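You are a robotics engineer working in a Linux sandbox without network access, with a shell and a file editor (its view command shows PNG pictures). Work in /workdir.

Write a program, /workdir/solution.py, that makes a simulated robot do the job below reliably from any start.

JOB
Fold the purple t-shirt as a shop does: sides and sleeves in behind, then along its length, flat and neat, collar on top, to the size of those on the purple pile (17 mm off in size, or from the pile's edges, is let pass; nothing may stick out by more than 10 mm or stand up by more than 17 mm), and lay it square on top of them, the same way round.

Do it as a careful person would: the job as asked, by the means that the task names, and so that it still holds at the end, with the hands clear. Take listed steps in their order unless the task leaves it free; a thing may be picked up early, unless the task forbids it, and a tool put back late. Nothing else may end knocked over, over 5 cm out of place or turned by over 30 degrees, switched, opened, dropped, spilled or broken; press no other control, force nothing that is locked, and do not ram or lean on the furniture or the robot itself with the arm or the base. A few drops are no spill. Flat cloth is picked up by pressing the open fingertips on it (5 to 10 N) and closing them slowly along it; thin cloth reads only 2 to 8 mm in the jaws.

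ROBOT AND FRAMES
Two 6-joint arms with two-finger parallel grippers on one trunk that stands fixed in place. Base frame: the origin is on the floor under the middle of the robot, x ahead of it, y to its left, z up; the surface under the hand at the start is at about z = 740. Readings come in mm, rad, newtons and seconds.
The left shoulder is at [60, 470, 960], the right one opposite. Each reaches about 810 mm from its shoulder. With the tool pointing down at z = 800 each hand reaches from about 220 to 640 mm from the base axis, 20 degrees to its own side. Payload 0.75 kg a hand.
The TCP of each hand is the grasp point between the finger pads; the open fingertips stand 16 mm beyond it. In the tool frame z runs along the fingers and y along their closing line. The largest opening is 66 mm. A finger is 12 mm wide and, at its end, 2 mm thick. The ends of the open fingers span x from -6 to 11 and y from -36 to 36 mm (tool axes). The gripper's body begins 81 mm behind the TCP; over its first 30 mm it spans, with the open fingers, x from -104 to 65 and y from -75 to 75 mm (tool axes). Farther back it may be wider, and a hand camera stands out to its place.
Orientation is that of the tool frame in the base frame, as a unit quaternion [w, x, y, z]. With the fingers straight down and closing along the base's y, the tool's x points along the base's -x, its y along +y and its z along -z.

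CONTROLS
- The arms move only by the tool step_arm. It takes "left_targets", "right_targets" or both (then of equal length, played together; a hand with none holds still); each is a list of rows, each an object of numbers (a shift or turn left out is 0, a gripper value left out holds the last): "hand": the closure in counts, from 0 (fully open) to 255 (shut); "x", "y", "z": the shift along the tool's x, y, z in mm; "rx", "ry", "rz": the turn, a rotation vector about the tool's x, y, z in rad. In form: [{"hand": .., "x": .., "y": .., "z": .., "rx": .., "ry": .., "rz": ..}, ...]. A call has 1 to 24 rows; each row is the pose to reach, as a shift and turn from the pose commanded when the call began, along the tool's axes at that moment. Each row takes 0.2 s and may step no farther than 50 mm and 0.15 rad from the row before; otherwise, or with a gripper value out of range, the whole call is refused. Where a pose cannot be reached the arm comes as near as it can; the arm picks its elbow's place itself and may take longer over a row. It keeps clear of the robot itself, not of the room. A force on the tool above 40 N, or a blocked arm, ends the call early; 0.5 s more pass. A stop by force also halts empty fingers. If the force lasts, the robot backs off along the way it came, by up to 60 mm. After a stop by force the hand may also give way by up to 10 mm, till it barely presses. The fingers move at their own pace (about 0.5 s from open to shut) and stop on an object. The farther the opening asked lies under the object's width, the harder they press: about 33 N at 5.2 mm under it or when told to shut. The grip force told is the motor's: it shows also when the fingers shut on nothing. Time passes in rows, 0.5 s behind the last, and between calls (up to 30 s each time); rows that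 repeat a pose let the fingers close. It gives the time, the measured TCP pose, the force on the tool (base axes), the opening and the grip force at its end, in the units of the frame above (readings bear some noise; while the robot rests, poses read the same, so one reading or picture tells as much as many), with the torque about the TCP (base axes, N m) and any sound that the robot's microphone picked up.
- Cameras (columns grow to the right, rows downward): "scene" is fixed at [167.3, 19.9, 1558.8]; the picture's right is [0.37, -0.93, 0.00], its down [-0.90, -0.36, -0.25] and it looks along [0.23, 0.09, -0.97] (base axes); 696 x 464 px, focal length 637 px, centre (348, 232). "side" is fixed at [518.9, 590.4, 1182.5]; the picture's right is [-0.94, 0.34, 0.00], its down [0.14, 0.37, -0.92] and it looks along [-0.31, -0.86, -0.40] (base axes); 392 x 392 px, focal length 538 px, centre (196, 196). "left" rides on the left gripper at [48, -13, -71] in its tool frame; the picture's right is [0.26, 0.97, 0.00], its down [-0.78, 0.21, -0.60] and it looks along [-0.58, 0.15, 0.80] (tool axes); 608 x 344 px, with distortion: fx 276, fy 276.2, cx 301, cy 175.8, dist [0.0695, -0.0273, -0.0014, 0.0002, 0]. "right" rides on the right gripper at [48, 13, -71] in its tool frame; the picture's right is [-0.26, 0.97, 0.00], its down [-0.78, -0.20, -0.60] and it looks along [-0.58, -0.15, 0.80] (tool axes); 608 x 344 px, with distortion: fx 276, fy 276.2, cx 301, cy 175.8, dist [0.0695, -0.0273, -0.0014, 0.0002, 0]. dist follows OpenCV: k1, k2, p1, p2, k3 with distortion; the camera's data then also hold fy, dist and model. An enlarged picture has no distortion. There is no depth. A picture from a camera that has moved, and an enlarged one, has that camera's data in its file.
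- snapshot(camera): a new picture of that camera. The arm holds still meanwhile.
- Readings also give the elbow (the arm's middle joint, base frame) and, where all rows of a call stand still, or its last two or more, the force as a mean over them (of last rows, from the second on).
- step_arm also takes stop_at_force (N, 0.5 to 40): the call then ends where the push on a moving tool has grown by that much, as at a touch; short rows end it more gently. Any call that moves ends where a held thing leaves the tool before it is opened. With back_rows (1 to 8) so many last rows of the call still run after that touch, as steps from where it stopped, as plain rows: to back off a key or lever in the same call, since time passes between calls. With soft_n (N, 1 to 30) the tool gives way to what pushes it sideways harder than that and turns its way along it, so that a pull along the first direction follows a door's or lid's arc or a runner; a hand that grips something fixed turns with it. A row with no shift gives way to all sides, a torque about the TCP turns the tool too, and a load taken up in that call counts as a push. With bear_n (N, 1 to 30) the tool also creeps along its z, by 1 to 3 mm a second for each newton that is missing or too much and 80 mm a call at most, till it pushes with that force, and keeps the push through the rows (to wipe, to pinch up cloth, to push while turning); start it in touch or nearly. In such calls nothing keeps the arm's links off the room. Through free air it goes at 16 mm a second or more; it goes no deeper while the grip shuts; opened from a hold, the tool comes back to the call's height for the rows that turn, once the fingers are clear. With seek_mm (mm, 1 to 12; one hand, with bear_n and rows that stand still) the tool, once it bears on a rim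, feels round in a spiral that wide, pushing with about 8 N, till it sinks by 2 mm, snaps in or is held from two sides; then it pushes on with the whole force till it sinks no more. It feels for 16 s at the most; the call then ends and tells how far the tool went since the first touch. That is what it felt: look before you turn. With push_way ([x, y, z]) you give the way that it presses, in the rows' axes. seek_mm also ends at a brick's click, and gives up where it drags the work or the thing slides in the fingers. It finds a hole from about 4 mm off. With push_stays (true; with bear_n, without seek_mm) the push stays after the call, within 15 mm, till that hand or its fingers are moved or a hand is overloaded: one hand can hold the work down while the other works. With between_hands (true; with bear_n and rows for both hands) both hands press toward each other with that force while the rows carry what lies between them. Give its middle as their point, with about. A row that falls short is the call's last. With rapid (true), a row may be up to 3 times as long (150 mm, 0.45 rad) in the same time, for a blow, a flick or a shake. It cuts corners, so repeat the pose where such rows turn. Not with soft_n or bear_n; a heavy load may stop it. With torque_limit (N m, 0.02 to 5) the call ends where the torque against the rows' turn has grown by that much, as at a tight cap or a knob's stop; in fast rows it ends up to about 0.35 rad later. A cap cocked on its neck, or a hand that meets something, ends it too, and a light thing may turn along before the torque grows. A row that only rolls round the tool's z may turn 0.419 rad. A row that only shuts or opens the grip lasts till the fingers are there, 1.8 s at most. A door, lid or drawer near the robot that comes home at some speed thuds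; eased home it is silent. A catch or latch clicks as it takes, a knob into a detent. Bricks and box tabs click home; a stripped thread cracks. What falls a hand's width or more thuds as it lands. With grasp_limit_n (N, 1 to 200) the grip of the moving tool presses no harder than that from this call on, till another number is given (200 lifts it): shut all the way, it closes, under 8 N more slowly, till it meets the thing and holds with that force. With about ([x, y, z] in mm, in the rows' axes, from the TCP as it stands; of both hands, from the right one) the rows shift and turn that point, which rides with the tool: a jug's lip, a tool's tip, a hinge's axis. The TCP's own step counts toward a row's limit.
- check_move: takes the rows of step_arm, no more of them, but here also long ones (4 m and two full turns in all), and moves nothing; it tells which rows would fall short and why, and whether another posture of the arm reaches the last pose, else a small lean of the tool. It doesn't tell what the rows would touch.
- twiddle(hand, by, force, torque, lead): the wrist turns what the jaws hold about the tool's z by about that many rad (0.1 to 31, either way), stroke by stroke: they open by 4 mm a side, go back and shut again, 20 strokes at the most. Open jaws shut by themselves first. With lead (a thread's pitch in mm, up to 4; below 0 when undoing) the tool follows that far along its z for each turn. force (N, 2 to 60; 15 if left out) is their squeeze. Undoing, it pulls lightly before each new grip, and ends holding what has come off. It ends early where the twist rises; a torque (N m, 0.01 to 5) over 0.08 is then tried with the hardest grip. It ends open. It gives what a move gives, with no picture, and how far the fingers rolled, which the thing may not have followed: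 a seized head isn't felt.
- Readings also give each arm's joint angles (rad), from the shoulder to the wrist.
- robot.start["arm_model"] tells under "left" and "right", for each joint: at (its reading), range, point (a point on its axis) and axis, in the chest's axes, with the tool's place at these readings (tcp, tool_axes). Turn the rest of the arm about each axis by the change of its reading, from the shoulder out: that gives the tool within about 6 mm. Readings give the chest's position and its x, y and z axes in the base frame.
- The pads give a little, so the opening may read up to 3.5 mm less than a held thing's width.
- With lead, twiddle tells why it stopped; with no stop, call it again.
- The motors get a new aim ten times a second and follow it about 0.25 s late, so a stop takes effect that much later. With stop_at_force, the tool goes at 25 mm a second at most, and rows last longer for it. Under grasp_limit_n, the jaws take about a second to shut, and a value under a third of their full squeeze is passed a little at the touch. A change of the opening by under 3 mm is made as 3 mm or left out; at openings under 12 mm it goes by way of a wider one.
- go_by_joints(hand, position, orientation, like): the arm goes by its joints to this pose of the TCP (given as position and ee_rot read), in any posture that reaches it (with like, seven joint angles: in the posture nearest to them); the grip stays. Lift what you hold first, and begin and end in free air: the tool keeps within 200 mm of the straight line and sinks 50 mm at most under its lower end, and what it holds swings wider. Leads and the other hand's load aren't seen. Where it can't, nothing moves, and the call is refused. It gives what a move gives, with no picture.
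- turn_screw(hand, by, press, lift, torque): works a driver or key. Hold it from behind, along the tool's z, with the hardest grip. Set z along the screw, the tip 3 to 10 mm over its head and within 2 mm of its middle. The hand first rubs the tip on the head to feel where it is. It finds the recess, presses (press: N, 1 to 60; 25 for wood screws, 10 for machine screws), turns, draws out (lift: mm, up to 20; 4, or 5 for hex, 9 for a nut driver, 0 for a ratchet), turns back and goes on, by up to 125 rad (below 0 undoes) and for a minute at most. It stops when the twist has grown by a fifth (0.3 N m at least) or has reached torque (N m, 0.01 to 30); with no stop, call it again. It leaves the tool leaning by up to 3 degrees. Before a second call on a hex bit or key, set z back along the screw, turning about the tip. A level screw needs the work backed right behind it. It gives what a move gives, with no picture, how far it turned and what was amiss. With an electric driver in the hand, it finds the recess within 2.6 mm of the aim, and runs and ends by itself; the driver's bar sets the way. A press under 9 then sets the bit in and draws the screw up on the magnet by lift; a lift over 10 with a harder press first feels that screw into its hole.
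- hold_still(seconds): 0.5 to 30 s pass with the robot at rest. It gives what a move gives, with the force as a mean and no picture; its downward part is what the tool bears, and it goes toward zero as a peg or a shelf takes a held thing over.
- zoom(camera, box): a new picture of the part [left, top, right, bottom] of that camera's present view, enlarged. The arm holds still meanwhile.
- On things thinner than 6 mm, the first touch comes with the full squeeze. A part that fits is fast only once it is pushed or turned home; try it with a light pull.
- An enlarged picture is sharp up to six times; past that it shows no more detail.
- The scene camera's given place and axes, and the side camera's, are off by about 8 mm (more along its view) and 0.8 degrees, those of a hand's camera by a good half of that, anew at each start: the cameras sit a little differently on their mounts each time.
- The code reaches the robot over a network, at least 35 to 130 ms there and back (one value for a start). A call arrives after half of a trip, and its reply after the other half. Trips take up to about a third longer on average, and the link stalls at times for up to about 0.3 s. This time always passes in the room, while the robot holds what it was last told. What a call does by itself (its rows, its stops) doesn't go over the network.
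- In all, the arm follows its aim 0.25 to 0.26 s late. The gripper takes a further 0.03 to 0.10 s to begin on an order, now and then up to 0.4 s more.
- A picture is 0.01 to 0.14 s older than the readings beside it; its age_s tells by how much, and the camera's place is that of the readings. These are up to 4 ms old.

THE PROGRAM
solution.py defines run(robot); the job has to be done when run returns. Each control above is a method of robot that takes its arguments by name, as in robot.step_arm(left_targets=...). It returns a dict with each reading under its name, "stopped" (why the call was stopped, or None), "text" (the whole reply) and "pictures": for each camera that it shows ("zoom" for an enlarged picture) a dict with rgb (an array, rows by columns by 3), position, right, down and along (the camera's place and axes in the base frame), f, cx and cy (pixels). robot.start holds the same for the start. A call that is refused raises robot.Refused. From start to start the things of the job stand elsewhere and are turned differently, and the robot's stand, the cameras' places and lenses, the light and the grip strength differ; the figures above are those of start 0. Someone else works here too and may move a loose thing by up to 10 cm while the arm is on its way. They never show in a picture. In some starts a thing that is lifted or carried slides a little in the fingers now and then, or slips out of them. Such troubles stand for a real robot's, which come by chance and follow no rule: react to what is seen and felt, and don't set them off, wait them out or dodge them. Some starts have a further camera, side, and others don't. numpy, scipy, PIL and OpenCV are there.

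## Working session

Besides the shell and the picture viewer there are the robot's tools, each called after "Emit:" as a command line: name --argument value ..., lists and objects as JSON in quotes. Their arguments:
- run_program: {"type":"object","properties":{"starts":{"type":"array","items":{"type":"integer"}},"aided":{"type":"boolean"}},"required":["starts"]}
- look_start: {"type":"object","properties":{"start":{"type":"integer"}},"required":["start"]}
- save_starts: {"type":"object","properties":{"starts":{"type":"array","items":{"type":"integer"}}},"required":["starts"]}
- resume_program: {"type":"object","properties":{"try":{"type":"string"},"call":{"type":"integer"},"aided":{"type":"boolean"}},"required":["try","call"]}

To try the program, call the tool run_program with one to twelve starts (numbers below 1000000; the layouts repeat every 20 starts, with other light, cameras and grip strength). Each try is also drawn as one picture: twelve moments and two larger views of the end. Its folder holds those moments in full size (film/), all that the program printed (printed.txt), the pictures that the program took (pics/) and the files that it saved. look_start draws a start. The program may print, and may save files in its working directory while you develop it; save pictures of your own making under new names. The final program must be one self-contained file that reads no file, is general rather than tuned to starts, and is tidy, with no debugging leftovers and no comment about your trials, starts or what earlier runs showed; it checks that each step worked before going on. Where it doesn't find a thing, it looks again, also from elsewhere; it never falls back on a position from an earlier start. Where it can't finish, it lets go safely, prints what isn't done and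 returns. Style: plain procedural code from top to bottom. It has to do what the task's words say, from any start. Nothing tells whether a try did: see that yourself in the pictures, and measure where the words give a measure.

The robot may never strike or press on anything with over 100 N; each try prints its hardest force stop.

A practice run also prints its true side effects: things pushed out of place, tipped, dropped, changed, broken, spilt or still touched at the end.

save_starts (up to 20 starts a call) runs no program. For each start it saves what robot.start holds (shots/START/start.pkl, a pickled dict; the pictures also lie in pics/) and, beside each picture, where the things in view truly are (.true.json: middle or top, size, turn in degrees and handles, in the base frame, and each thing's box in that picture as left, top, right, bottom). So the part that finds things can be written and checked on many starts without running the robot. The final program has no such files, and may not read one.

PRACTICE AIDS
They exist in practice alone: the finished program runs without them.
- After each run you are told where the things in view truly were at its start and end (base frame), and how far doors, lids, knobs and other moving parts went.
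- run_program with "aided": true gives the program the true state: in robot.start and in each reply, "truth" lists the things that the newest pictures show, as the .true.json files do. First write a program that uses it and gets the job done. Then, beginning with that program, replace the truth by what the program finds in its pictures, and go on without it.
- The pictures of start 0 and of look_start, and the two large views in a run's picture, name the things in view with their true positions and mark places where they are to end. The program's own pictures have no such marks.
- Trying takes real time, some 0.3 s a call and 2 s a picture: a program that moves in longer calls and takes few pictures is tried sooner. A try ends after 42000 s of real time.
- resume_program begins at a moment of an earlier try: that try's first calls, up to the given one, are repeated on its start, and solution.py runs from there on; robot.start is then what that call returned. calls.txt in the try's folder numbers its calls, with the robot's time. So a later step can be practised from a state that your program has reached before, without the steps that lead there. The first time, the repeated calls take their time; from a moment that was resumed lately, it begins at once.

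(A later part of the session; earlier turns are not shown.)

```bash
cd /workdir && sed -n 830,1230p solution.py
```

```text
    move(robot, way(end + 25, AIM["left"][0][2] + 6, 6), way(end + 15, 850, 0), step=20)
    withdraw(robot)
    return np.r_[to_base(frame, [collar - length / 2, 0]), frame[2]]


def locate_packet(robot, guess, length):
    """Frame and size of the folded shirt on the table."""
    box = np.array([(-1, -1), (-1, 1), (1, 1), (1, -1)]) * [length / 2, 90]
    for attempt in range(3):
        pic = picture(robot, "scene")
        if attempt:
            guess = search_shape(pic, box, TABLE + 8, guess[2] + np.arange(-24, 25, 4), around=guess[:2])
        found = measure_packet(edge_points(pic, TABLE + 8), guess, length)
        if found:
            return found
        stand_aside(robot, attempt)
    raise Failed("the fold along the length did not come out")


def press_crease(robot, packet, size):
    """Sets the springy fold along the length by pressing the open fingertips on it, from end to end."""
    for hand, side in SIGN.items():
        for across in (size[1] / 2 - 27, 21):
            spot = to_base(packet, [9 - size[0] / 2, side * across])
            axes = leaning(hand, [*spot, TABLE], 90 + packet[2], bearing(spot - SHOULDER[hand][:2]))
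            move(robot, {hand: ([*spot, 805], axes, 32)}, {hand: ([*spot, 785],)},
                 {hand: ([*spot, TABLE + 4 - 9 * give(hand, spot)],), "rows": 3}, {"rows": 1},
                 {hand: ([*spot, 805],), "rows": 2})
        withdraw(robot, [hand])


# ---------------------------------------------------------------- finding the pile

PILE_TOP = 782.0
PILE_EDGE = 774.0   # height of the rounded edges of the pile's top shirt
MODEL = {}          # per hand: the arm's model
OFFSETS = {}        # per hand: how far its joints and its camera's mount are turned from their readings


def posture(hand, angles):
    """The joints' axes (directions and points), the fingertip point and the tool rotation at these joint readings."""
    model = MODEL[hand]
    turn, shift, lines = np.array(NOW["chest axes"], float).T, np.array(NOW["chest position"], float), []
    for axis, point, at, angle in zip(model["axis"], model["point"], model["at"], angles):
        axis, point = turn @ axis / max(np.linalg.norm(axis), 1e-9), turn @ point + shift
        lines.append((axis, point))
        step = Rot.from_rotvec(axis * (angle - at)).as_matrix()
        turn, shift = step @ turn, point + step @ (shift - point)
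    axes = turn @ np.array(model["tool_axes"]).T
    directions, points = np.moveaxis(lines, 0, 1)
    tip = turn @ model["tcp"] + shift + TIP * axes[:, 2]
    return dict(tip=tip, tool=axes, turns=directions, shifts=np.cross(directions, tip - points))


def aim_for(hand, tip, axes):
    """The pose to command so that the fingers truly come to this one."""
    angles = np.array(NOW[hand + "_joint angles"], float)
    for _ in range(15):
        arm = posture(hand, angles)
        miss = np.r_[tip - arm["tip"], WRIST * Rot.from_matrix(axes @ arm["tool"].T).as_rotvec()]
        effect = np.c_[arm["shifts"], WRIST * arm["turns"]]
        step = np.linalg.solve(effect @ effect.T + 400 * np.eye(7), effect @ miss)
        angles += step / max(1, np.abs(step).max() / 0.35)
    offsets = OFFSETS[hand][:7]
    return tip - offsets @ arm["shifts"], Rot.from_rotvec(-offsets @ arm["turns"]).as_matrix() @ axes


def corrected(pic, offsets):
    """The hand camera's picture with the place and axes that follow from the offsets."""
    turn = Rot.from_rotvec(offsets[:7] @ pic["turns"] + pic["axes"] @ offsets[7:]).as_matrix()
    place = pic["tip"] + offsets[:7] @ pic["shifts"] + turn @ (pic["place"] - pic["tip"])
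    return {**pic, "place": place, "axes": turn @ pic["axes"]}


def finger_mask(pic, hand):
    """Mask of the open fingers, with a margin, in a picture of their hand's camera."""
    mask = np.zeros(pic["rgb"].shape[:2], np.uint8)
    finger = np.array([(x, y, z) for z, xs, ys in ((TIP + 1, (-5, 7), (32, 36)), (-42, (-22, 18), (32, 54)))
                       for x in xs for y in ys])
    for side in (1, -1):
        corners = project(pic, finger * [1, side, 1], MOUNT[hand], pic["tool"].T @ pic["axes"])
        cv2.fillConvexPoly(mask, cv2.convexHull(corners.astype(np.int32)), 1)
    return cv2.dilate(mask, np.ones((7, 7)))


def pile_in(pic, side):
    """The largest patch of cloth on that side that has the size of a folded shirt:
    the pixels of its outline and print, and its rough frame. None if there is none."""
    purple, wood = colour_masks(pic, darkest=18)
    wood[pic["fingers"] > 0] = 0
    _, labels, stats, _ = cv2.connectedComponentsWithStats(purple)
    for label in 1 + np.argsort(-stats[1:, 4])[:4]:
        contours = cv2.findContours((labels == label).astype(np.uint8), cv2.RETR_LIST, cv2.CHAIN_APPROX_NONE)[0]
        px = np.vstack(contours).reshape(-1, 2)
        middle, size, turn = cv2.minAreaRect(on_plane(pic, px, PILE_EDGE).astype(np.float32))
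        if side * middle[1] > 250 and 130 < min(size) and max(size) < 300:
            return on_table_border(px, wood, 3), np.r_[middle, (turn + 45) % 90 - 45]
    return None


def measure_packet(points, frame, length=None):
    """Frame (middle and direction of the collar) and size of a folded shirt from its edge points; None if unseen.
    Where its length is given, the collar need not be in view."""
    for _ in range(2):
        seen = middle_line(points, frame, (-85, 70))
        if seen is None:
            return None
        frame, half = seen
        fold, collar = end_of(points, frame, (-150, -95), (0, 65), 35), collar_of(points, frame, 112)
        if fold is None or (collar is None and length is None):
            return None
        collar = fold + length if collar is None else collar
        middle = (fold + collar) / 2
        frame = np.r_[to_base(frame, [middle, 0]), frame[2]]
    return frame, np.array([collar - fold, 2 * np.polyval(half, middle)])


def look_at(robot, place, side, toward=180, tilt=25, height=320):
    """A picture from the hand on that side, taken from nearly straight above the place."""
    hand = HANDS[side < 0]
    axes = facing(toward - 105, tilt, toward, side=side)
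    sight = axes @ [-0.49, 0.125 * side, 0.87]
    lead = sight[:2] / -sight[2] * height
    lead *= min(1, 75 / np.linalg.norm(lead))
    tip = np.r_[place[:2] - lead, PILE_TOP + height] - axes @ (MOUNT[hand] - [0, 0, TIP])
    move(robot, {hand: (tip, axes, 66)})
    pic = {**picture(robot, hand), **posture(hand, NOW[hand + "_joint angles"])}
    return {**pic, "fingers": finger_mask(pic, hand)}


def fit_offsets(pics, piles):
    """The offsets with which the pictures, taken in unlike postures, agree on the pile."""
    spread = np.radians([0.01, 0.6, 0.01, 0.6, 2.5, 2.5, 2.5, 0.4, 0.4, 0.4])
    box = np.array([(-100, -85), (-100, 85), (100, 85), (100, -85)])
    boxes = [project(pic, np.c_[to_base(frame, box), [PILE_EDGE] * 4], pic["place"], pic["axes"])
             for pic, (_, frame) in zip(pics, piles)]

    def roughly(x):
        places = np.array([on_plane(corrected(pic, x * spread), px, PILE_EDGE) for pic, px in zip(pics, boxes)])
        return np.r_[(places - places.mean(0)).ravel() / 4, x]

    def finely(x):
        first, *others = [on_plane(corrected(pic, x * spread), px, PILE_EDGE + 2) for pic, (px, _) in zip(pics, piles)]
        apart = cKDTree(first).query(np.vstack([points[::max(1, len(points) // 150)] for points in others]))[0]
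        return np.r_[apart * 100 / np.sqrt(first.var(0).sum()), 3 * x]

    x = least_squares(roughly, np.zeros(10), loss="soft_l1").x
    for scale in (5, 2):
        x = least_squares(finely, x, bounds=(-6, 6), loss="cauchy", f_scale=scale, max_nfev=25).x
    return x * spread


def measure_pile(pic, side):
    """Frame and size of the pile in a picture from above; None if it is not wholly seen."""
    pic = corrected(pic, OFFSETS[HANDS[side < 0]])
    seen = pile_in(pic, side)
    return seen and measure_packet(on_plane(pic, seen[0], PILE_EDGE), seen[1])


def find_pile(robot):
    """Looks for the pile on both sides of the shirt, then from several postures, which also tells how far
    that hand truly is from its readings. Returns the pile's frame, its shirts' size and its side."""
    for side, x, y in ((1, 370, 455), (1, 440, 340), (1, 370, 600), (-1, 310, 400)):
        hand = HANDS[side < 0]
        pics = [look_at(robot, np.array([x, side * y]), side, tilt=22, height=365)]
        seen = pile_in(pics[0], side)
        if seen is not None:
            rough = seen[1]
            across = 90 + side * rough[2]
            for view in ((180, 25, 320), (180, 30, 250), (across, 30, 290), (across, 58, 290), (across, 58, 230)):
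                pics.append(look_at(robot, rough, side, *view))
            pics = [pic for pic in pics[1:] + pics[:1] if pile_in(pic, side)]
            OFFSETS[hand] = fit_offsets(pics, [pile_in(pic, side) for pic in pics])
            found = measure_pile(pics[0], side) if len(pics) > 3 else None
            if found:
                withdraw(robot, [hand])
                return *found, side
        withdraw(robot, [hand])
    raise Failed("the pile was not found")


def pile_reach(pic, pile, side, z):
    """How far from the pile's middle its cloth reaches at that height, to each of the four sides; None if unseen."""
    pic = corrected(pic, OFFSETS[HANDS[side < 0]])
    seen = pile_in(pic, side)
    if seen is None or len(seen[0]) < 20:
        return None
    points = to_frame(pile, on_plane(pic, seen[0], z))
    return np.percentile(np.c_[points, -points], 98, axis=0)


def pile_again(robot, pile, side):
    """The pile's frame, side and reach now; if it is not where it was, it is looked for anew."""
    for _ in range(3):
        pic = look_at(robot, pile, side)
        found = measure_pile(pic, side)
        if found and np.abs(found[0] - pile).max() < 7:
            withdraw(robot)
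            return pile, side, pile_reach(pic, pile, side, PILE_EDGE)
        pile, _, side = find_pile(robot)
    raise Failed("the pile could not be placed")


# ---------------------------------------------------------------- laying it on the pile

SCOOP_TILT, SCOOP_OPENING = 58.0, 56.0
SCOOP_DEPTH = 48.0   # how far the lower finger goes in under the packet's edge
SCOOP_X = 10.0       # how far from the packet's middle, toward the collar, its weight is balanced


def lower_finger(axes, opening):
    """From between the fingertips to the lower one."""
    return -np.sign(axes[2, 1]) * axes[:, 1] * (opening / 2 + 1)


def page_axes(turn, tilt, side):
    """Rotation of the hand that holds the packet's side edge, from a tilt of -58 on the table to +62 on the pile."""
    across = 90 + side * turn
    return facing(across, tilt, across, side=side) @ Rot.from_euler("y", -10, degrees=True).as_matrix()


def held_along(robot, hand, packet, size, tip):
    """Where along the packet the jaws hold it. The scene camera shows their tip, expected at the given point,
    and how far the packet went along with the lower finger."""
    pic = picture(robot, "scene")
    seen = fingertip_in(pic, tip, bearing(AIM[hand][1][:, 2]), 36)
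    fold = end_of(edge_points(pic, TABLE + 8), packet, (-150, -90), (0, 65), 35)
    expected = to_frame(packet, tip[:2])[0]
    if seen is None or fold is None:
        return expected
    return np.clip(to_frame(packet, seen)[0] - (fold + size[0] / 2), expected - 20, expected + 20)


def take_packet(robot, guess, length, side):
    """The hand on the pile's side slides its lower finger under that edge of the packet, while the other one
    holds the packet down, and shuts. Returns the packet's frame and size, and the held point in that frame."""
    hand, other = HANDS[::side]
    packet, size = locate_packet(robot, guess, length)
    axes = page_axes(packet[2], -SCOOP_TILT, side)
    inward, sideways = unit(bearing(axes[:, 2])), unit(bearing(axes[:, 2]) + 90)
    goal = to_base(packet, [SCOOP_X, side * (size[1] / 2 - SCOOP_DEPTH)])
    axes = aim_for(hand, np.r_[goal, TABLE + 25], axes)[1]

    def lower_tip():
        return tip_of(hand) + lower_finger(tool_pose(hand)[1], SCOOP_OPENING)

    # Feel for the table beside the packet: a true touch bends the lower finger, which the opening shows.
    beside = goal - (SCOOP_DEPTH + 30) * inward
    move(robot, *[{hand: (np.r_[beside, z] - lower_finger(axes, SCOOP_OPENING), axes, SCOOP_OPENING)}
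                  for z in (820, 775, 760)])
    free_gap = NOW[hand + "_finger_gap"]
    for _ in range(5):
        move(robot, shifted([hand], [0, 0, -25]), step=5, stop_at_force=8)
        if NOW[hand + "_finger_gap"] < free_gap - 0.25:
            break
    else:
        raise Slipped("the table was not felt")
    upper, too_high = 2 * tip_of(hand) - lower_tip(), lower_tip()[2] - (TABLE + 1)
    seen = fingertip_in(picture(robot, "scene"), upper - [0, 0, too_high], bearing(inward))
    error = (aim_for(hand, upper, axes)[0] - upper)[:2] if seen is None else upper[:2] - seen
    goal = goal + error

    spot = to_base(packet, [SCOOP_X, -25 * side])
    outward = bearing(spot - SHOULDER[other][:2])
    move(robot, {other: ([*spot, 830], leaning(other, [*spot, TABLE], (outward + 90) % 180, outward), 40)},
         {other: ([*spot, 785],)}, {other: ([*spot, TABLE + 6],), "rows": 3})

    # The finger only skims the table, and moves from side to side so that the cloth does not cling to it.
    edge = AIM[hand][0] + np.r_[goal - (SCOOP_DEPTH + 6) * inward - lower_tip()[:2], 0]
    ways = []
    for k in range(1, 10):
        shift = (SCOOP_DEPTH + 6) * k / 9 * inward + 20 * (-1) ** k * (k < 9) * sideways
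        ways.append({hand: (edge + np.r_[shift, np.interp(k / 9, [0.3, 0.8], [0, 4])],), "rows": 2})
    move(robot, {hand: (edge,), "rows": 4})
    move(robot, *ways)
    make_up(robot, {hand: tip_of(hand) + np.r_[goal - lower_tip()[:2], 0]}, tolerance=4)
    move(robot, {hand: ([*(lower_tip()[:2] + 2 * inward), tip_of(hand)[2] - 4], None, 0), "rows": 4}, {"rows": 2},
         grasp_limit_n=30)
    if NOW[hand + "_finger_gap"] < 3:
        draw_out(robot, hand)
        raise Slipped("the fingers did not get under the cloth")
    withdraw(robot, [other])
    tip = tip_of(hand) - [*error, too_high - 5]
    held = np.array([held_along(robot, hand, packet, size, tip), to_frame(packet, tip[:2])[1] + 8 * side])
    return packet, size, held


def draw_out(robot, hand):
    """Lifts the upper finger well off the cloth and draws the lower one out from under it."""
    move(robot, {hand: (AIM[hand][0] - lower_finger(AIM[hand][1], 40), None, 46), "rows": 4})
    back = -unit(bearing(AIM[hand][1][:, 2]))
    move(robot, shifted([hand], np.r_[80 * back, 4]), shifted([hand], np.r_[95 * back, 60]), step=18)


def turn_onto_pile(robot, guess, length, pile, side):
    """Draws the packet across the pile by its edge and turns it back like a page, so that its front comes up.
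    It is lifted just enough not to push the pile's near edge. It passes the upright quickly and with its lower edge
    resting on the table, so that the flaps in it cannot drop out, and is drawn steeply over the pile's far edge.
    The fingers lean no more than the packet does, so that the collar does not flop under it."""
    hand = HANDS[side < 0]
    packet, size, held = take_packet(robot, guess, length, side)
    hanging, half = abs(held[1]) + size[1] / 2, size[1] / 2

    # Held off its balance, the packet hangs askew. Let go, it spreads a little toward its collar and the hand.
    pile = np.r_[to_base(pile, [-3, 2 * side]), pile[2] + 0.4 * side * (held[0] - SCOOP_X)]

    def way(across, height, tilt, rows=1):
        tip = np.r_[to_base(pile, [held[0], side * across]), PILE_TOP + height]
        while stretch(hand, tip, page_axes(pile[2], tilt, side)) > 571 and abs(tilt) > 2:
            tilt -= np.sign(tilt)
        return {hand: aim_for(hand, tip, page_axes(pile[2], tilt, side)), "rows": rows}

    low = hanging - (PILE_TOP - TABLE) - 16
    move(robot, {hand: ([*(tip_of(hand)[:2] + [0, 40 * side]), TABLE + 78], page_axes(packet[2], -50, side))},
         way(-half - 42, 66, -52, 3), way(-32, hanging - 8, -52), way(half + 15, 84, -38, 2),
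         way(half + 90, 76, -20), way(half + 117, low, -5), way(half + 60, low + 1, 10),
         way(half - 15, low + 7, 36, 2), way(half - 72, 84, 58, 2), way(half - hanging + 18, 55, 64),
         way(half - hanging, 24, 62), step=140, rapid=True)
    if not holds(hand):
        raise Slipped("the shirt slipped out of the fingers")
    end = np.r_[to_base(pile, held * [1, -1]), PILE_TOP + 24]
    make_up(robot, {hand: aim_for(hand, end, AIM[hand][1])[0]}, (1, 1, 1), tolerance=3.5)
    draw_out(robot, hand)


def pat_down(robot, pile, side):
    """Presses flat, with a light touch, what the grip and the turn have raised."""
    hand = HANDS[side < 0]
    for x, y in ((10, -58), (65, -52), (-62, -55), (-72, 0), (-62, 55), (0, 58), (60, 52), (35, 5)):
        spot = to_base(pile, [x, side * y])
        axes = facing(90 + pile[2], np.clip((330 - spot[0]) / 3, 0, 28), 180)
        up, near, down = (aim_for(hand, np.r_[spot, PILE_TOP + z], axes) for z in (70, 36, -4))
        move(robot, {hand: (*up, 32)}, {hand: near, "rows": 2})
        move(robot, {hand: down}, step=5, stop_at_force=4)
        move(robot, {hand: up, "rows": 3})


def cloth_beside(pic, pile, reach):
    """Whether the picture shows cloth well beside the pile, which reaches so far from its middle."""
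    pixels = np.argwhere(colour_masks(pic)[0] > pic.get("fingers", 0))[:, ::-1]
    cloth = np.abs(to_frame(pile, on_plane(pic, pixels, PILE_TOP)))
    return np.sum((cloth > reach[:2] + 55).any(1) & (np.linalg.norm(cloth, axis=1) < 550)) > 300


def check_pile(robot, pile, side, before):
    """Looks from above whether the pile has kept its outline, and whether the table around it is clear."""
    hand = HANDS[side < 0]
    move(robot, shifted([hand], [0, 0, 50]))
    above = look_at(robot, pile, side)
    reach = pile_reach(above, pile, side, PILE_TOP + 20)
    if reach is None:
        reach = pile_reach(look_at(robot, pile, side, 90 + side * pile[2], 30, 290), pile, side, PILE_TOP + 20)
    withdraw(robot)
    pics = (corrected(above, OFFSETS[hand]), picture(robot, "scene"))
    if reach is None or any(cloth_beside(pic, pile, before) for pic in pics):
        raise Failed("the shirt does not lie neatly on the pile")
    if (reach - before).max() > 20:
        raise Failed(f"the shirt stands out from the pile by about {(reach - before).max():.0f} mm")


# ---------------------------------------------------------------- the job

def run(robot):
    NOW.update(robot.start)
    MODEL.update(robot.start["arm_model"])
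    for hand in HANDS:
        AIM[hand] = [*tool_pose(hand), 66]
    to_do = ["folding the sides in", "folding the shirt along its length", "laying it square on the pile"]
    try:
        frame = survey(robot)
        pile, size, side = find_pile(robot)

        # The pile's rounded edges make its shirts look smaller than they are. The hem is folded a little narrower
        # than the shoulders, so that it stays hidden behind them.
        length, width = size + [5, 1]
        taper = 19 / SHOULDER_X
        wanted = np.array([taper, width / 2 - taper * (SHOULDER_X - 70)])
        creases = {}
        frame, creases[-1] = with_retries(robot, fold_side, frame, creases, -1, wanted)
        frame, creases[1] = with_retries(robot, fold_side, frame, creases, 1, 2 * wanted - creases[-1])
        to_do.pop(0)

        packet = with_retries(robot, fold_length, frame, creases, length)
        packet, made = locate_packet(robot, packet, length)
        press_crease(robot, packet, made)
        to_do.pop(0)

        pile, side, reach = pile_again(robot, pile, side)
        with_retries(robot, turn_onto_pile, packet, length, pile, side)
        pat_down(robot, pile, side)
        check_pile(robot, pile, side, reach)
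        print("The shirt lies folded on the pile.")
    except (Failed, robot.Refused) as trouble:
        print(f"Not done: {', '.join(to_do)} ({trouble}).")
        try:
            put_down(robot)
        except (Failed, robot.Refused):
            print("The hands could not be taken clear.")
```

```bash
cd /workdir && awk 'length>120' solution.py | wc -l; grep -n "#D\|log(\|mark(\|V(" solution.py; python3 -m pyflakes solution.py 2>&1 | head; mkdir -p dev/final085 && cp solution.py dev/p[1-7]_*.py dev/final085/
```

```text
0
96:    purple = (np.log(b / g) > 0.17) & (r > g) & (b > 45)
100:    wood = (np.log(r / b) > np.where(r > 70, 0.15, 0.3)) & (np.log(g / b) > np.where(r > 110, 0.02, 0.08))
python3.13: No module named pyflakes
```

Emit:
run_program --starts '[600,601,602,603,604,605,606,607,628,629,630,631]' --aided false

```text
start 600: the program ran to its end; ended at 217 s after 151 calls; force stops 0; side effects: none; picture: runs/085_start600/film.png
truly, at the start (base frame, mm): purple t-shirt middle [431.0, 20.0, 742.0], its own corners (two of the hem, then the upper outer ends) [[200.0, -147.0, 742.0], [200.0, 186.0, 742.0], [546.0, 272.0, 743.0], [546.0, -232.0, 743.0]], the middle of its top edge [634.0, 20.0, 742.0], 100% lying open; folded purple t-shirt middle [380.0, 494.0, 771.0], turned -59.0 degrees; folded purple t-shirt middle [392.0, 489.0, 750.0], turned -62.0 degrees
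truly, at the end (base frame, mm): purple t-shirt middle [374.0, 487.0, 793.0], its own corners (two of the hem, then the upper outer ends) [[443.0, 582.0, 787.0], [452.0, 515.0, 792.0], [398.0, 553.0, 791.0], [434.0, 456.0, 800.0]], the middle of its top edge [458.0, 555.0, 785.0], 27% lying open; folded purple t-shirt middle [380.0, 494.0, 771.0], turned -59.0 degrees; folded purple t-shirt middle [392.0, 490.0, 750.0], turned -62.0 degrees; confetti tube middle [570.0, -474.0, 845.0], turned -95.0 degrees; bubble tub middle [568.0, -467.0, 1172.0], turned -89.0 degrees; confetti tube middle [575.0, -557.0, 845.0], turned -88.0 degrees
The shirt lies folded on the pile.

start 601: the program ran to its end; ended at 202 s after 140 calls; force stops 0; side effects: none; picture: runs/085_start601/film.png
truly, at the start (base frame, mm): purple t-shirt middle [431.0, 20.0, 742.0], its own corners (two of the hem, then the upper outer ends) [[200.0, -147.0, 742.0], [200.0, 186.0, 742.0], [546.0, 272.0, 743.0], [546.0, -232.0, 743.0]], the middle of its top edge [634.0, 20.0, 742.0], 100% lying open; folded purple t-shirt middle [449.0, 488.0, 771.0], turned -88.0 degrees; folded purple t-shirt middle [460.0, 482.0, 750.0], turned -90.0 degrees
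truly, at the end (base frame, mm): purple t-shirt middle [442.0, 487.0, 793.0], its own corners (two of the hem, then the upper outer ends) [[535.0, 556.0, 789.0], [512.0, 471.0, 796.0], [488.0, 541.0, 790.0], [483.0, 452.0, 797.0]], the middle of its top edge [554.0, 496.0, 783.0], 28% lying open; folded purple t-shirt middle [449.0, 488.0, 771.0], turned -88.0 degrees; folded purple t-shirt middle [461.0, 482.0, 750.0], turned -90.0 degrees; confetti tube middle [570.0, -474.0, 845.0], turned -95.0 degrees; confetti tube middle [575.0, -557.0, 845.0], turned -88.0 degrees
The shirt lies folded on the pile.

start 602: the program ran to its end; ended at 202 s after 148 calls; force stops 0; side effects: none; picture: runs/085_start602/film.png
truly, at the start (base frame, mm): purple t-shirt middle [431.0, 20.0, 742.0], its own corners (two of the hem, then the upper outer ends) [[200.0, -147.0, 742.0], [200.0, 186.0, 742.0], [546.0, 272.0, 743.0], [546.0, -232.0, 743.0]], the middle of its top edge [634.0, 20.0, 742.0], 100% lying open
truly, at the end (base frame, mm): purple t-shirt middle [445.0, 487.0, 793.0], its own corners (two of the hem, then the upper outer ends) [[516.0, 555.0, 787.0], [504.0, 515.0, 789.0], [473.0, 562.0, 792.0], [507.0, 442.0, 796.0]], the middle of its top edge [550.0, 540.0, 783.0], 27% lying open; folded purple t-shirt middle [454.0, 489.0, 771.0], turned -70.0 degrees; folded purple t-shirt middle [467.0, 488.0, 750.0], turned -72.0 degrees; confetti tube middle [570.0, -474.0, 845.0], turned -95.0 degrees
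The shirt lies folded on the pile.

start 603: the program ran to its end; ended at 213 s after 140 calls; force stops 0; side effects: none; picture: runs/085_start603/film.png
truly, at the start (base frame, mm): purple t-shirt middle [431.0, 20.0, 742.0], its own corners (two of the hem, then the upper outer ends) [[200.0, -147.0, 742.0], [200.0, 186.0, 742.0], [546.0, 272.0, 743.0], [546.0, -232.0, 743.0]], the middle of its top edge [634.0, 20.0, 742.0], 100% lying open; folded purple t-shirt middle [357.0, 418.0, 771.0], turned -108.0 degrees; folded purple t-shirt middle [363.0, 409.0, 750.0], turned -111.0 degrees; bubble tub middle [568.0, -467.0, 1172.0], turned -89.0 degrees
truly, at the end (base frame, mm): purple t-shirt middle [345.0, 421.0, 793.0], its own corners (two of the hem, then the upper outer ends) [[448.0, 454.0, 786.0], [392.0, 377.0, 792.0], [421.0, 448.0, 790.0], [379.0, 363.0, 799.0]], the middle of its top edge [461.0, 383.0, 783.0], 29% lying open; folded purple t-shirt middle [357.0, 418.0, 771.0], turned -108.0 degrees; folded purple t-shirt middle [363.0, 409.0, 750.0], turned -111.0 degrees; confetti tube middle [570.0, -474.0, 845.0], turned -95.0 degrees; bubble tub middle [568.0, -467.0, 1172.0], turned -89.0 degrees; confetti tube middle [575.0, -557.0, 845.0], turned -88.0 degrees
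The shirt lies folded on the pile.

start 604: the program ran to its end; ended at 212 s after 151 calls; force stops 0; side effects: none; picture: runs/085_start604/film.png
truly, at the start (base frame, mm): purple t-shirt middle [431.0, 20.0, 742.0], its own corners (two of the hem, then the upper outer ends) [[200.0, -147.0, 742.0], [200.0, 186.0, 742.0], [546.0, 272.0, 743.0], [546.0, -232.0, 743.0]], the middle of its top edge [634.0, 20.0, 742.0], 100% lying open; folded purple t-shirt middle [319.0, 380.0, 771.0], turned -68.0 degrees; folded purple t-shirt middle [332.0, 377.0, 750.0], turned -70.0 degrees
truly, at the end (base frame, mm): purple t-shirt middle [310.0, 378.0, 793.0], its own corners (two of the hem, then the upper outer ends) [[376.0, 478.0, 789.0], [390.0, 401.0, 794.0], [340.0, 445.0, 793.0], [362.0, 355.0, 802.0]], the middle of its top edge [405.0, 417.0, 785.0], 27% lying open; folded purple t-shirt middle [319.0, 380.0, 771.0], turned -68.0 degrees; folded purple t-shirt middle [332.0, 377.0, 750.0], turned -70.0 degrees; confetti tube middle [570.0, -474.0, 845.0], turned -95.0 degrees; confetti tube middle [575.0, -557.0, 845.0], turned -88.0 degrees
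The shirt lies folded on the pile.

start 605: the program ran to its end; ended at 203 s after 139 calls; force stops 0; side effects: none; picture: runs/085_start605/film.png
truly, at the start (base frame, mm): purple t-shirt middle [431.0, 20.0, 742.0], its own corners (two of the hem, then the upper outer ends) [[200.0, -147.0, 742.0], [200.0, 186.0, 742.0], [546.0, 272.0, 743.0], [546.0, -232.0, 743.0]], the middle of its top edge [634.0, 20.0, 742.0], 100% lying open; folded purple t-shirt middle [416.0, 475.0, 771.0], turned -118.0 degrees; folded purple t-shirt middle [420.0, 468.0, 750.0], turned -121.0 degrees
truly, at the end (base frame, mm): purple t-shirt middle [408.0, 478.0, 792.0], its own corners (two of the hem, then the upper outer ends) [[512.0, 457.0, 787.0], [470.0, 415.0, 790.0], [478.0, 496.0, 792.0], [417.0, 410.0, 802.0]], the middle of its top edge [512.0, 430.0, 783.0], 28% lying open; folded purple t-shirt middle [416.0, 475.0, 771.0], turned -119.0 degrees; folded purple t-shirt middle [420.0, 468.0, 750.0], turned -121.0 degrees; confetti tube middle [570.0, -474.0, 845.0], turned -95.0 degrees; confetti tube middle [575.0, -557.0, 845.0], turned -88.0 degrees
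The shirt lies folded on the pile.

start 606: the program ran to its end; ended at 202 s after 145 calls; force stops 0; side effects: none; picture: runs/085_start606/film.png
truly, at the start (base frame, mm): purple t-shirt middle [431.0, 20.0, 742.0], its own corners (two of the hem, then the upper outer ends) [[200.0, -147.0, 742.0], [200.0, 186.0, 742.0], [546.0, 272.0, 743.0], [546.0, -232.0, 743.0]], the middle of its top edge [634.0, 20.0, 742.0], 100% lying open; folded purple t-shirt middle [321.0, 401.0, 771.0], turned -94.0 degrees; folded purple t-shirt middle [331.0, 388.0, 750.0], turned -97.0 degrees
truly, at the end (base frame, mm): purple t-shirt middle [309.0, 399.0, 793.0], its own corners (two of the hem, then the upper outer ends) [[419.0, 444.0, 787.0], [382.0, 391.0, 796.0], [367.0, 453.0, 792.0], [340.0, 341.0, 796.0]], the middle of its top edge [416.0, 403.0, 785.0], 27% lying open; folded purple t-shirt middle [321.0, 400.0, 771.0], turned -94.0 degrees; folded purple t-shirt middle [331.0, 388.0, 750.0], turned -97.0 degrees; confetti tube middle [570.0, -474.0, 845.0], turned -95.0 degrees; confetti tube middle [575.0, -557.0, 845.0], turned -88.0 degrees
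The shirt lies folded on the pile.

start 607: the program ran to its end; ended at 199 s after 137 calls; force stops 0; side effects: none; picture: runs/085_start607/film.png
truly, at the start (base frame, mm): purple t-shirt middle [431.0, 20.0, 742.0], its own corners (two of the hem, then the upper outer ends) [[200.0, -147.0, 742.0], [200.0, 186.0, 742.0], [546.0, 272.0, 743.0], [546.0, -232.0, 743.0]], the middle of its top edge [634.0, 20.0, 742.0], 100% lying open; folded purple t-shirt middle [378.0, 486.0, 771.0], turned -71.0 degrees; folded purple t-shirt middle [391.0, 485.0, 750.0], turned -73.0 degrees
truly, at the end (base frame, mm): purple t-shirt middle [370.0, 476.0, 792.0], its own corners (two of the hem, then the upper outer ends) [[440.0, 547.0, 792.0], [450.0, 499.0, 792.0], [393.0, 555.0, 791.0], [437.0, 447.0, 798.0]], the middle of its top edge [468.0, 527.0, 783.0], 28% lying open; folded purple t-shirt middle [378.0, 486.0, 771.0], turned -71.0 degrees; folded purple t-shirt middle [391.0, 485.0, 750.0], turned -73.0 degrees; confetti tube middle [570.0, -474.0, 845.0], turned -95.0 degrees; confetti tube middle [575.0, -557.0, 845.0], turned -88.0 degrees
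The shirt lies folded on the pile.

start 628: the program ran to its end; ended at 201 s after 140 calls; force stops 0; side effects: none; picture: runs/085_start628/film.png
truly, at the start (base frame, mm): purple t-shirt middle [431.0, 20.0, 742.0], its own corners (two of the hem, then the upper outer ends) [[200.0, -147.0, 742.0], [200.0, 186.0, 742.0], [546.0, 272.0, 743.0], [546.0, -232.0, 743.0]], the middle of its top edge [634.0, 20.0, 742.0], 100% lying open; folded purple t-shirt middle [398.0, 431.0, 771.0], turned -93.0 degrees; folded purple t-shirt middle [408.0, 419.0, 750.0], turned -96.0 degrees
truly, at the end (base frame, mm): purple t-shirt middle [387.0, 429.0, 793.0], its own corners (two of the hem, then the upper outer ends) [[481.0, 495.0, 786.0], [458.0, 409.0, 788.0], [446.0, 478.0, 789.0], [432.0, 376.0, 803.0]], the middle of its top edge [505.0, 436.0, 783.0], 29% lying open; folded purple t-shirt middle [398.0, 430.0, 771.0], turned -93.0 degrees; folded purple t-shirt middle [408.0, 419.0, 750.0], turned -96.0 degrees; confetti tube middle [570.0, -474.0, 845.0], turned -95.0 degrees; bubble tub middle [568.0, -467.0, 1172.0], turned -89.0 degrees; confetti tube middle [575.0, -557.0, 845.0], turned -88.0 degrees
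The shirt lies folded on the pile.

start 629: the program ran to its end; ended at 208 s after 149 calls; force stops 0; side effects: wk pile was pushed out of place; picture: runs/085_start629/film.png
truly, at the start (base frame, mm): purple t-shirt middle [431.0, 20.0, 742.0], its own corners (two of the hem, then the upper outer ends) [[200.0, -147.0, 742.0], [200.0, 186.0, 742.0], [546.0, 272.0, 743.0], [546.0, -232.0, 743.0]], the middle of its top edge [634.0, 20.0, 742.0], 100% lying open; folded purple t-shirt middle [361.0, 522.0, 771.0], turned -75.0 degrees; folded purple t-shirt middle [374.0, 524.0, 750.0], turned -77.0 degrees
truly, at the end (base frame, mm): purple t-shirt middle [358.0, 478.0, 792.0], its own corners (two of the hem, then the upper outer ends) [[434.0, 538.0, 787.0], [436.0, 484.0, 792.0], [385.0, 539.0, 791.0], [421.0, 464.0, 802.0]], the middle of its top edge [449.0, 558.0, 781.0], 28% lying open; folded purple t-shirt middle [371.0, 460.0, 771.0], turned -68.0 degrees; folded purple t-shirt middle [371.0, 523.0, 750.0], turned -74.0 degrees; confetti tube middle [570.0, -474.0, 845.0], turned -95.0 degrees; confetti tube middle [575.0, -557.0, 845.0], turned -88.0 degrees
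Not done: laying it square on the pile (the shirt stands out from the pile by about 55 mm).

start 630: the program ran to its end; ended at 205 s after 138 calls; force stops 0; side effects: none; picture: runs/085_start630/film.png
truly, at the start (base frame, mm): purple t-shirt middle [431.0, 20.0, 742.0], its own corners (two of the hem, then the upper outer ends) [[200.0, -147.0, 742.0], [200.0, 186.0, 742.0], [546.0, 272.0, 743.0], [546.0, -232.0, 743.0]], the middle of its top edge [634.0, 20.0, 742.0], 100% lying open; folded purple t-shirt middle [385.0, 513.0, 771.0], turned -82.0 degrees; folded purple t-shirt middle [399.0, 512.0, 750.0], turned -85.0 degrees
truly, at the end (base frame, mm): purple t-shirt middle [378.0, 514.0, 793.0], its own corners (two of the hem, then the upper outer ends) [[448.0, 593.0, 787.0], [443.0, 522.0, 790.0], [424.0, 577.0, 791.0], [436.0, 480.0, 801.0]], the middle of its top edge [493.0, 533.0, 783.0], 29% lying open; folded purple t-shirt middle [386.0, 513.0, 771.0], turned -82.0 degrees; folded purple t-shirt middle [399.0, 512.0, 750.0], turned -85.0 degrees; confetti tube middle [570.0, -474.0, 845.0], turned -95.0 degrees; confetti tube middle [575.0, -557.0, 845.0], turned -88.0 degrees
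The shirt lies folded on the pile.

start 631: the program ran to its end; ended at 205 s after 144 calls; force stops 0; side effects: none; picture: runs/085_start631/film.png
truly, at the start (base frame, mm): purple t-shirt middle [431.0, 20.0, 742.0], its own corners (two of the hem, then the upper outer ends) [[200.0, -147.0, 742.0], [200.0, 186.0, 742.0], [546.0, 272.0, 743.0], [546.0, -232.0, 743.0]], the middle of its top edge [634.0, 20.0, 742.0], 100% lying open; folded purple t-shirt middle [330.0, 419.0, 771.0], turned -59.0 degrees; folded purple t-shirt middle [342.0, 414.0, 750.0], turned -61.0 degrees
truly, at the end (base frame, mm): purple t-shirt middle [323.0, 411.0, 793.0], its own corners (two of the hem, then the upper outer ends) [[384.0, 510.0, 788.0], [392.0, 427.0, 791.0], [338.0, 484.0, 791.0], [380.0, 404.0, 798.0]], the middle of its top edge [419.0, 469.0, 783.0], 28% lying open; folded purple t-shirt middle [329.0, 421.0, 771.0], turned -60.0 degrees; folded purple t-shirt middle [340.0, 416.0, 750.0], turned -63.0 degrees; confetti tube middle [570.0, -474.0, 845.0], turned -95.0 degrees; confetti tube middle [575.0, -557.0, 845.0], turned -88.0 degrees
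The shirt lies folded on the pile.
```

```bash
cd /workdir; cat dev/pf.py; cat dev/fin2.py; ls runs/085_start629 runs/085_start629/pics runs/085_start629/film; tail -45 runs/085_start629/calls.txt | cut -c1-200
```

```text
# pf.py < reply text : true end state in the pile's frame
import sys,re,numpy as np
exec(open('/workdir/dev/p1_base.py').read())
for line in sys.stdin:
    v=line.split()
    if not v: continue
    s=v[0]; n=list(map(float,v[1:])); fr=np.array([n[0],n[1],n[2]+90]); P=np.array(n[3:]).reshape(-1,2)
    print(s,dict(zip(['c','h0','h1','s0','s1','neck'],np.round(to_frame(fr,P)).astype(int).tolist())))
#!/usr/bin/env python3
# fin2.py RUN s1,s2,... : rectified after-views of final-build runs with the pile's earlier outline (needs only pictures)
import sys, glob, json, re, cv2, numpy as np
src=open('/workdir/dev/final049/solution.py').read(); exec(src)
run=int(sys.argv[1]); starts=[int(s) for s in sys.argv[2].split(',')]
S=1.5; H=150
def rd(f):
    p=json.load(open(f[:-3]+'json')); p['rgb']=cv2.imread(f)[:,:,::-1].copy()
    u,_,v=np.linalg.svd(np.array([p['right'],p['down'],p['along']],float).T); p['axes']=u@v; p['place']=np.array(p['position'],float)
    return p
def rect(p,fr,z):
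    g=np.moveaxis(np.mgrid[H:-H:-1/S,H:-H:-1/S],0,2); P=np.c_[to_base(fr,g.reshape(-1,2)),np.full(g[...,0].size,z)]
    uv=project(p,P,p['place'],p['axes']).reshape(*g.shape).astype(np.float32)
    im=cv2.remap(p['rgb'],uv,None,cv2.INTER_CUBIC)[:,:,::-1].astype(np.float32)
    return np.clip(im*(225/np.percentile(im.max(2),85)),0,255).astype(np.uint8).copy()
def px(q): return np.round(np.c_[H-q[:,1],H-q[:,0]]*S).astype(int)
tiles=[]
for s in starts:
    fs=sorted(glob.glob(f'/workdir/runs/{run:03d}_start{s}/pics/*_left.png'))
    a=rd(fs[-1]); b=min((rd(f) for f in fs[-4:-1]),key=lambda p:np.linalg.norm(p['place']-a['place']))
    for p in (a,b):
        # the camera truly looks with the pile's middle about where it was aimed: level it by the pile's rectangle
        p['fingers']=np.zeros(p['rgb'].shape[:2],np.uint8)
        sh=shade_of(p); purple,wood=colour_masks(p,18)
    seen=pile_in(b,1); e0=on_plane(b,seen[0],PILE_EDGE); m=measure_packet(e0,seen[1])
    fr=m[0] if m else seen[1]
    sa=pile_in(a,1); e1=on_plane(a,sa[0],792)
    q0,q1=to_frame(fr,e0),to_frame(fr,e1)
    def ext(q):
        f=lambda v,p: np.percentile(v,p) if len(v)>5 else np.nan
        return np.array([f(q[(abs(q[:,1])<75)&(q[:,0]>60),0],97),f(-q[(abs(q[:,1])<70)&(q[:,0]<-60),0],70),f(q[(abs(q[:,0])<90)&(q[:,1]>50),1],70),f(-q[(abs(q[:,0])<90)&(q[:,1]<-50),1],70)])
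    print(s,'pile collar/crease/far/near',ext(q0).round(),'after',ext(q1).round(),'cam moved',np.linalg.norm(a['place']-b['place']).round(1))
    im=rect(a,fr,797)
    for u in px(q0): cv2.circle(im,tuple(map(int,u)),0,(0,255,0),-1)
    cv2.putText(im,str(s),(5,20),0,0.7,(0,255,255),2); tiles.append(im)
C=4 if len(tiles)>6 else (3 if len(tiles)>4 else 2)
while len(tiles)%C: tiles.append(np.zeros_like(tiles[0]))
cv2.imwrite('/workdir/pics/m.png',np.vstack([np.hstack(tiles[i:i+C]) for i in range(0,len(tiles),C)]))
runs/085_start629:
calls.txt
film
film.png
pics
printed.txt
solution.py

runs/085_start629/film:
00_0s.png
01_9s.png
02_30s.png
03_44s.png
04_54s.png
05_73s.png
06_84s.png
07_104s.png
08_124s.png
09_141s.png
10_174s.png
11_208s.png

runs/085_start629/pics:
000_left.json
000_left.png
000_right.json
000_right.png
000_scene.json
000_scene.png
000_side.json
000_side.png
002_scene.json
002_scene.png
003_scene.json
003_scene.png
004_left.json
004_left.png
005_right.json
005_right.png
007_left.json
007_left.png
008_right.json
008_right.png
010_left.json
010_left.png
011_right.json
011_right.png
012_left.json
012_left.png
013_right.json
013_right.png
016_scene.json
016_scene.png
018_left.json
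018_left.png
020_left.json
020_left.png
022_left.json
022_left.png
025_left.json
025_left.png
027_left.json
027_left.png
029_left.json
029_left.png
032_scene.json
032_scene.png
038_scene.json
038_scene.png
040_left.json
040_left.png
041_right.json
041_right.png
050_scene.json
050_scene.png
055_scene.json
055_scene.png
056_scene.json
056_scene.png
062_scene.json
062_scene.png
064_right.json
064_right.png
065_left.json
065_left.png
074_scene.json
074_scene.png
079_scene.json
079_scene.png
080_scene.json
080_scene.png
082_left.json
082_left.png
083_right.json
083_right.png
091_right.json
091_right.png
094_right.json
094_right.png
102_scene.json
102_scene.png
105_scene.json
105_scene.png
111_scene.json
111_scene.png
121_left.json
121_left.png
123_scene.json
123_scene.png
126_scene.json
126_scene.png
133_scene.json
133_scene.png
167_left.json
167_left.png
169_scene.json
169_scene.png
105 136.2 s step_arm
106 136.3 s snapshot
107 139.1 s step_arm
108 141.1 s step_arm
109 141.2 s snapshot
110 144.7 s step_arm
111 146.1 s step_arm
112 150.2 s step_arm
113 152.0 s step_arm
114 154.8 s step_arm
115 154.9 s snapshot
116 158.9 s step_arm
117 160.3 s step_arm
118 162.7 s step_arm
119 165.4 s step_arm
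120 167.0 s step_arm
121 168.2 s step_arm
122 169.6 s step_arm
123 171.3 s step_arm
124 172.5 s step_arm
125 174.3 s step_arm
126 176.2 s step_arm
127 177.4 s step_arm
128 178.8 s step_arm
129 180.6 s step_arm
130 181.8 s step_arm
131 183.2 s step_arm
132 185.8 s step_arm
133 187.0 s step_arm
134 188.4 s step_arm
135 190.9 s step_arm
136 192.1 s step_arm
137 193.5 s step_arm
138 195.7 s step_arm
139 196.8 s step_arm
140 198.2 s step_arm
141 200.0 s step_arm
142 201.2 s step_arm
143 202.1 s step_arm
144 203.9 s step_arm
145 203.9 s snapshot
146 206.0 s step_arm
147 206.0 s snapshot
148 207.3 s step_arm
149 208.2 s step_arm
```

View /workdir/runs/085_start629/film.png

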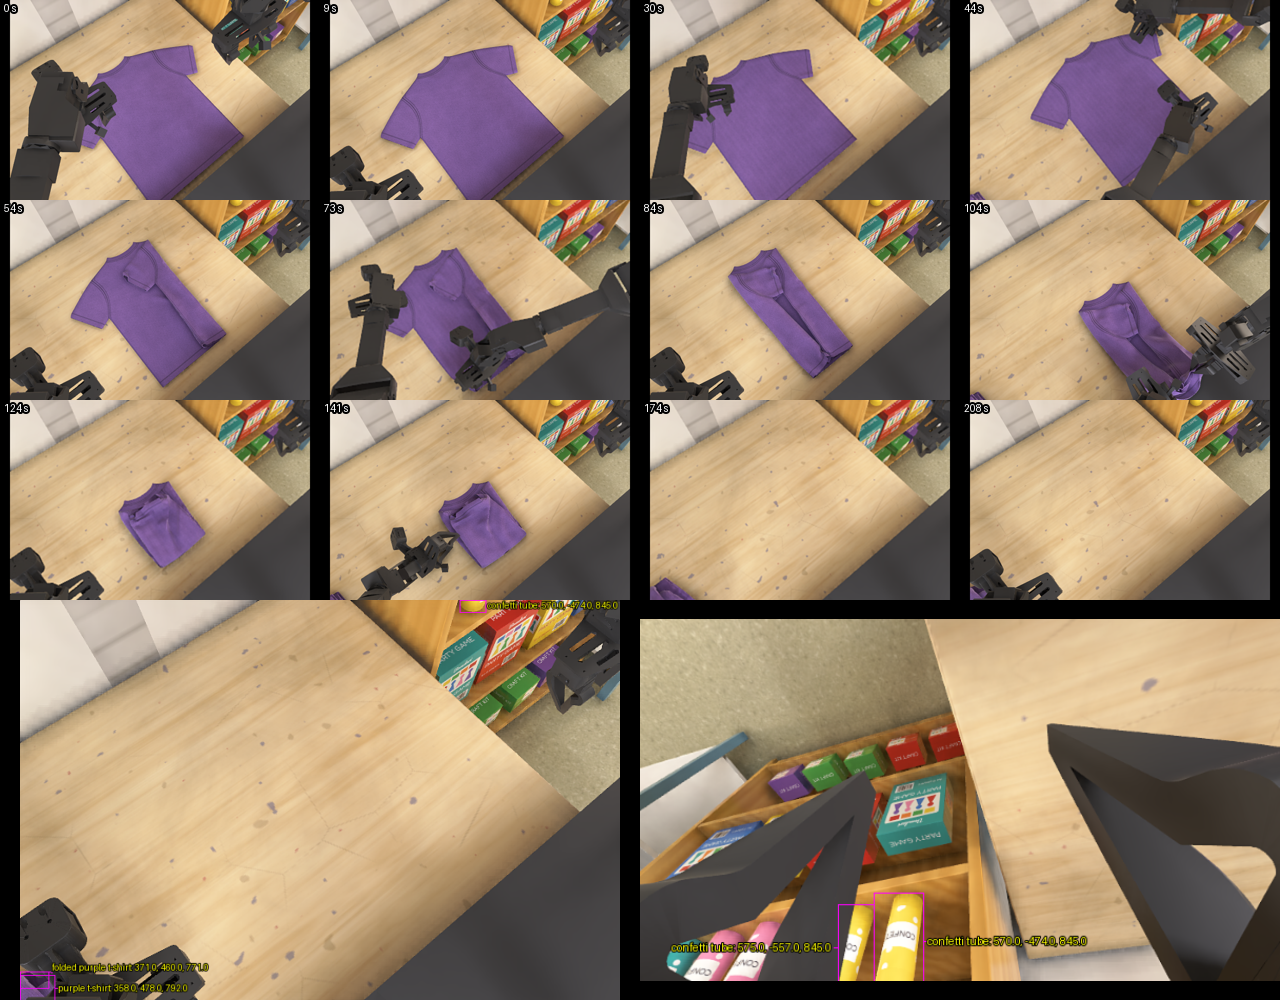

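```bash
cd /workdir/dev; python3 fin2.py 85 600,601,602,603,604,605,606,607,628,629,630,631; python3 pf.py <<E
600 380 494 -59 374 487 443 582 452 515 398 553 434 456 458 555
601 449 488 -88 442 487 535 556 512 471 488 541 483 452 554 496
602 454 489 -70 445 487 516 555 504 515 473 562 507 442 550 540
603 357 418 -108 345 421 448 454 392 377 421 448 379 363 461 383
604 319 380 -68 310 378 376 478 390 401 340 445 362 355 405 417
605 416 475 -119 408 478 512 457 470 415 478 496 417 410 512 430
606 321 400 -94 309 399 419 444 382 391 367 453 340 341 416 403
607 378 486 -71 370 476 440 547 450 499 393 555 437 447 468 527
628 398 430 -93 387 429 481 495 458 409 446 478 432 376 505 436
629 361 522 -75 358 478 434 538 436 484 385 539 421 464 449 558
630 386 513 -82 378 514 448 593 443 522 424 577 436 480 493 533
631 329 421 -60 323 411 384 510 392 427 338 484 380 404 419 469
E
cat /workdir/runs/085_start629/printed.txt
```

```text
600 pile collar/crease/far/near [107. 109.  88.  89.] after [106. 110.  90. 100.] cam moved 5.3
601 pile collar/crease/far/near [109. 112.  91.  91.] after [117. 115.  97.  96.] cam moved 8.1
602 pile collar/crease/far/near [110. 113.  91.  92.] after [120. 120.  99.  83.] cam moved 5.7
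603 pile collar/crease/far/near [111. 113.  92.  93.] after [122. 117.  94.  96.] cam moved 11.5
604 pile collar/crease/far/near [108. 111.  90.  91.] after [106. 115. 101.  94.] cam moved 3.6
605 pile collar/crease/far/near [108. 110.  90.  91.] after [115. 112.  93.  95.] cam moved 4.3
606 pile collar/crease/far/near [108. 111.  90.  90.] after [106. 116.  88.  95.] cam moved 9.2
607 pile collar/crease/far/near [109. 111.  90.  90.] after [116. 116.  93.  97.] cam moved 1.0
628 pile collar/crease/far/near [110. 112.  92.  92.] after [120. 121. 101.  97.] cam moved 12.0
629 pile collar/crease/far/near [106. 108.  88.  88.] after [109. 119.  76. 135.] cam moved 9.6
630 pile collar/crease/far/near [108. 109.  89.  90.] after [122. 112. 102.  84.] cam moved 15.5
631 pile collar/crease/far/near [105. 109.  88.  88.] after [109. 112.  91.  98.] cam moved 1.4
600 {'c': [-9, -3], 'h0': [99, 43], 'h1': [73, -19], 's0': [46, 41], 's1': [27, -60], 'neck': [98, 12]}
601 {'c': [-7, -1], 'h0': [88, 65], 'h1': [62, -19], 's0': [41, 52], 's1': [33, -37], 'neck': [105, 4]}
602 {'c': [-9, 1], 'h0': [81, 41], 'h1': [56, 7], 's0': [43, 62], 's1': [34, -62], 'neck': [108, 15]}
603 {'c': [-12, -1], 'h0': [75, 62], 'h1': [46, -28], 's0': [52, 48], 's1': [38, -46], 'neck': [110, -1]}
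604 {'c': [-9, 2], 'h0': [90, 70], 'h1': [74, -7], 's0': [44, 52], 's1': [31, -39], 'neck': [94, 2]}
605 {'c': [-8, -1], 'h0': [93, 31], 'h1': [76, -26], 's0': [44, 48], 's1': [32, -56], 'neck': [106, 7]}
606 {'c': [-12, -2], 'h0': [95, 51], 'h1': [61, -5], 's0': [42, 56], 's1': [23, -58], 'neck': [95, 10]}
607 {'c': [-11, -7], 'h0': [78, 37], 'h1': [72, -11], 's0': [37, 60], 's1': [43, -56], 'neck': [98, 9]}
628 {'c': [-11, -2], 'h0': [79, 69], 'h1': [61, -18], 's0': [45, 50], 's1': [37, -52], 'neck': [107, 12]}
629 {'c': [-14, -42], 'h0': [75, -3], 'h1': [63, -56], 's0': [28, 10], 's1': [43, -72], 'neck': [94, 12]}
630 {'c': [-8, 2], 'h0': [73, 71], 'h1': [58, 1], 's0': [47, 58], 's1': [45, -40], 'neck': [109, 5]}
631 {'c': [-10, -6], 'h0': [92, 50], 'h1': [58, -26], 's0': [39, 50], 's1': [36, -40], 'neck': [102, -3]}
Not done: laying it square on the pile (the shirt stands out from the pile by about 55 mm).
```

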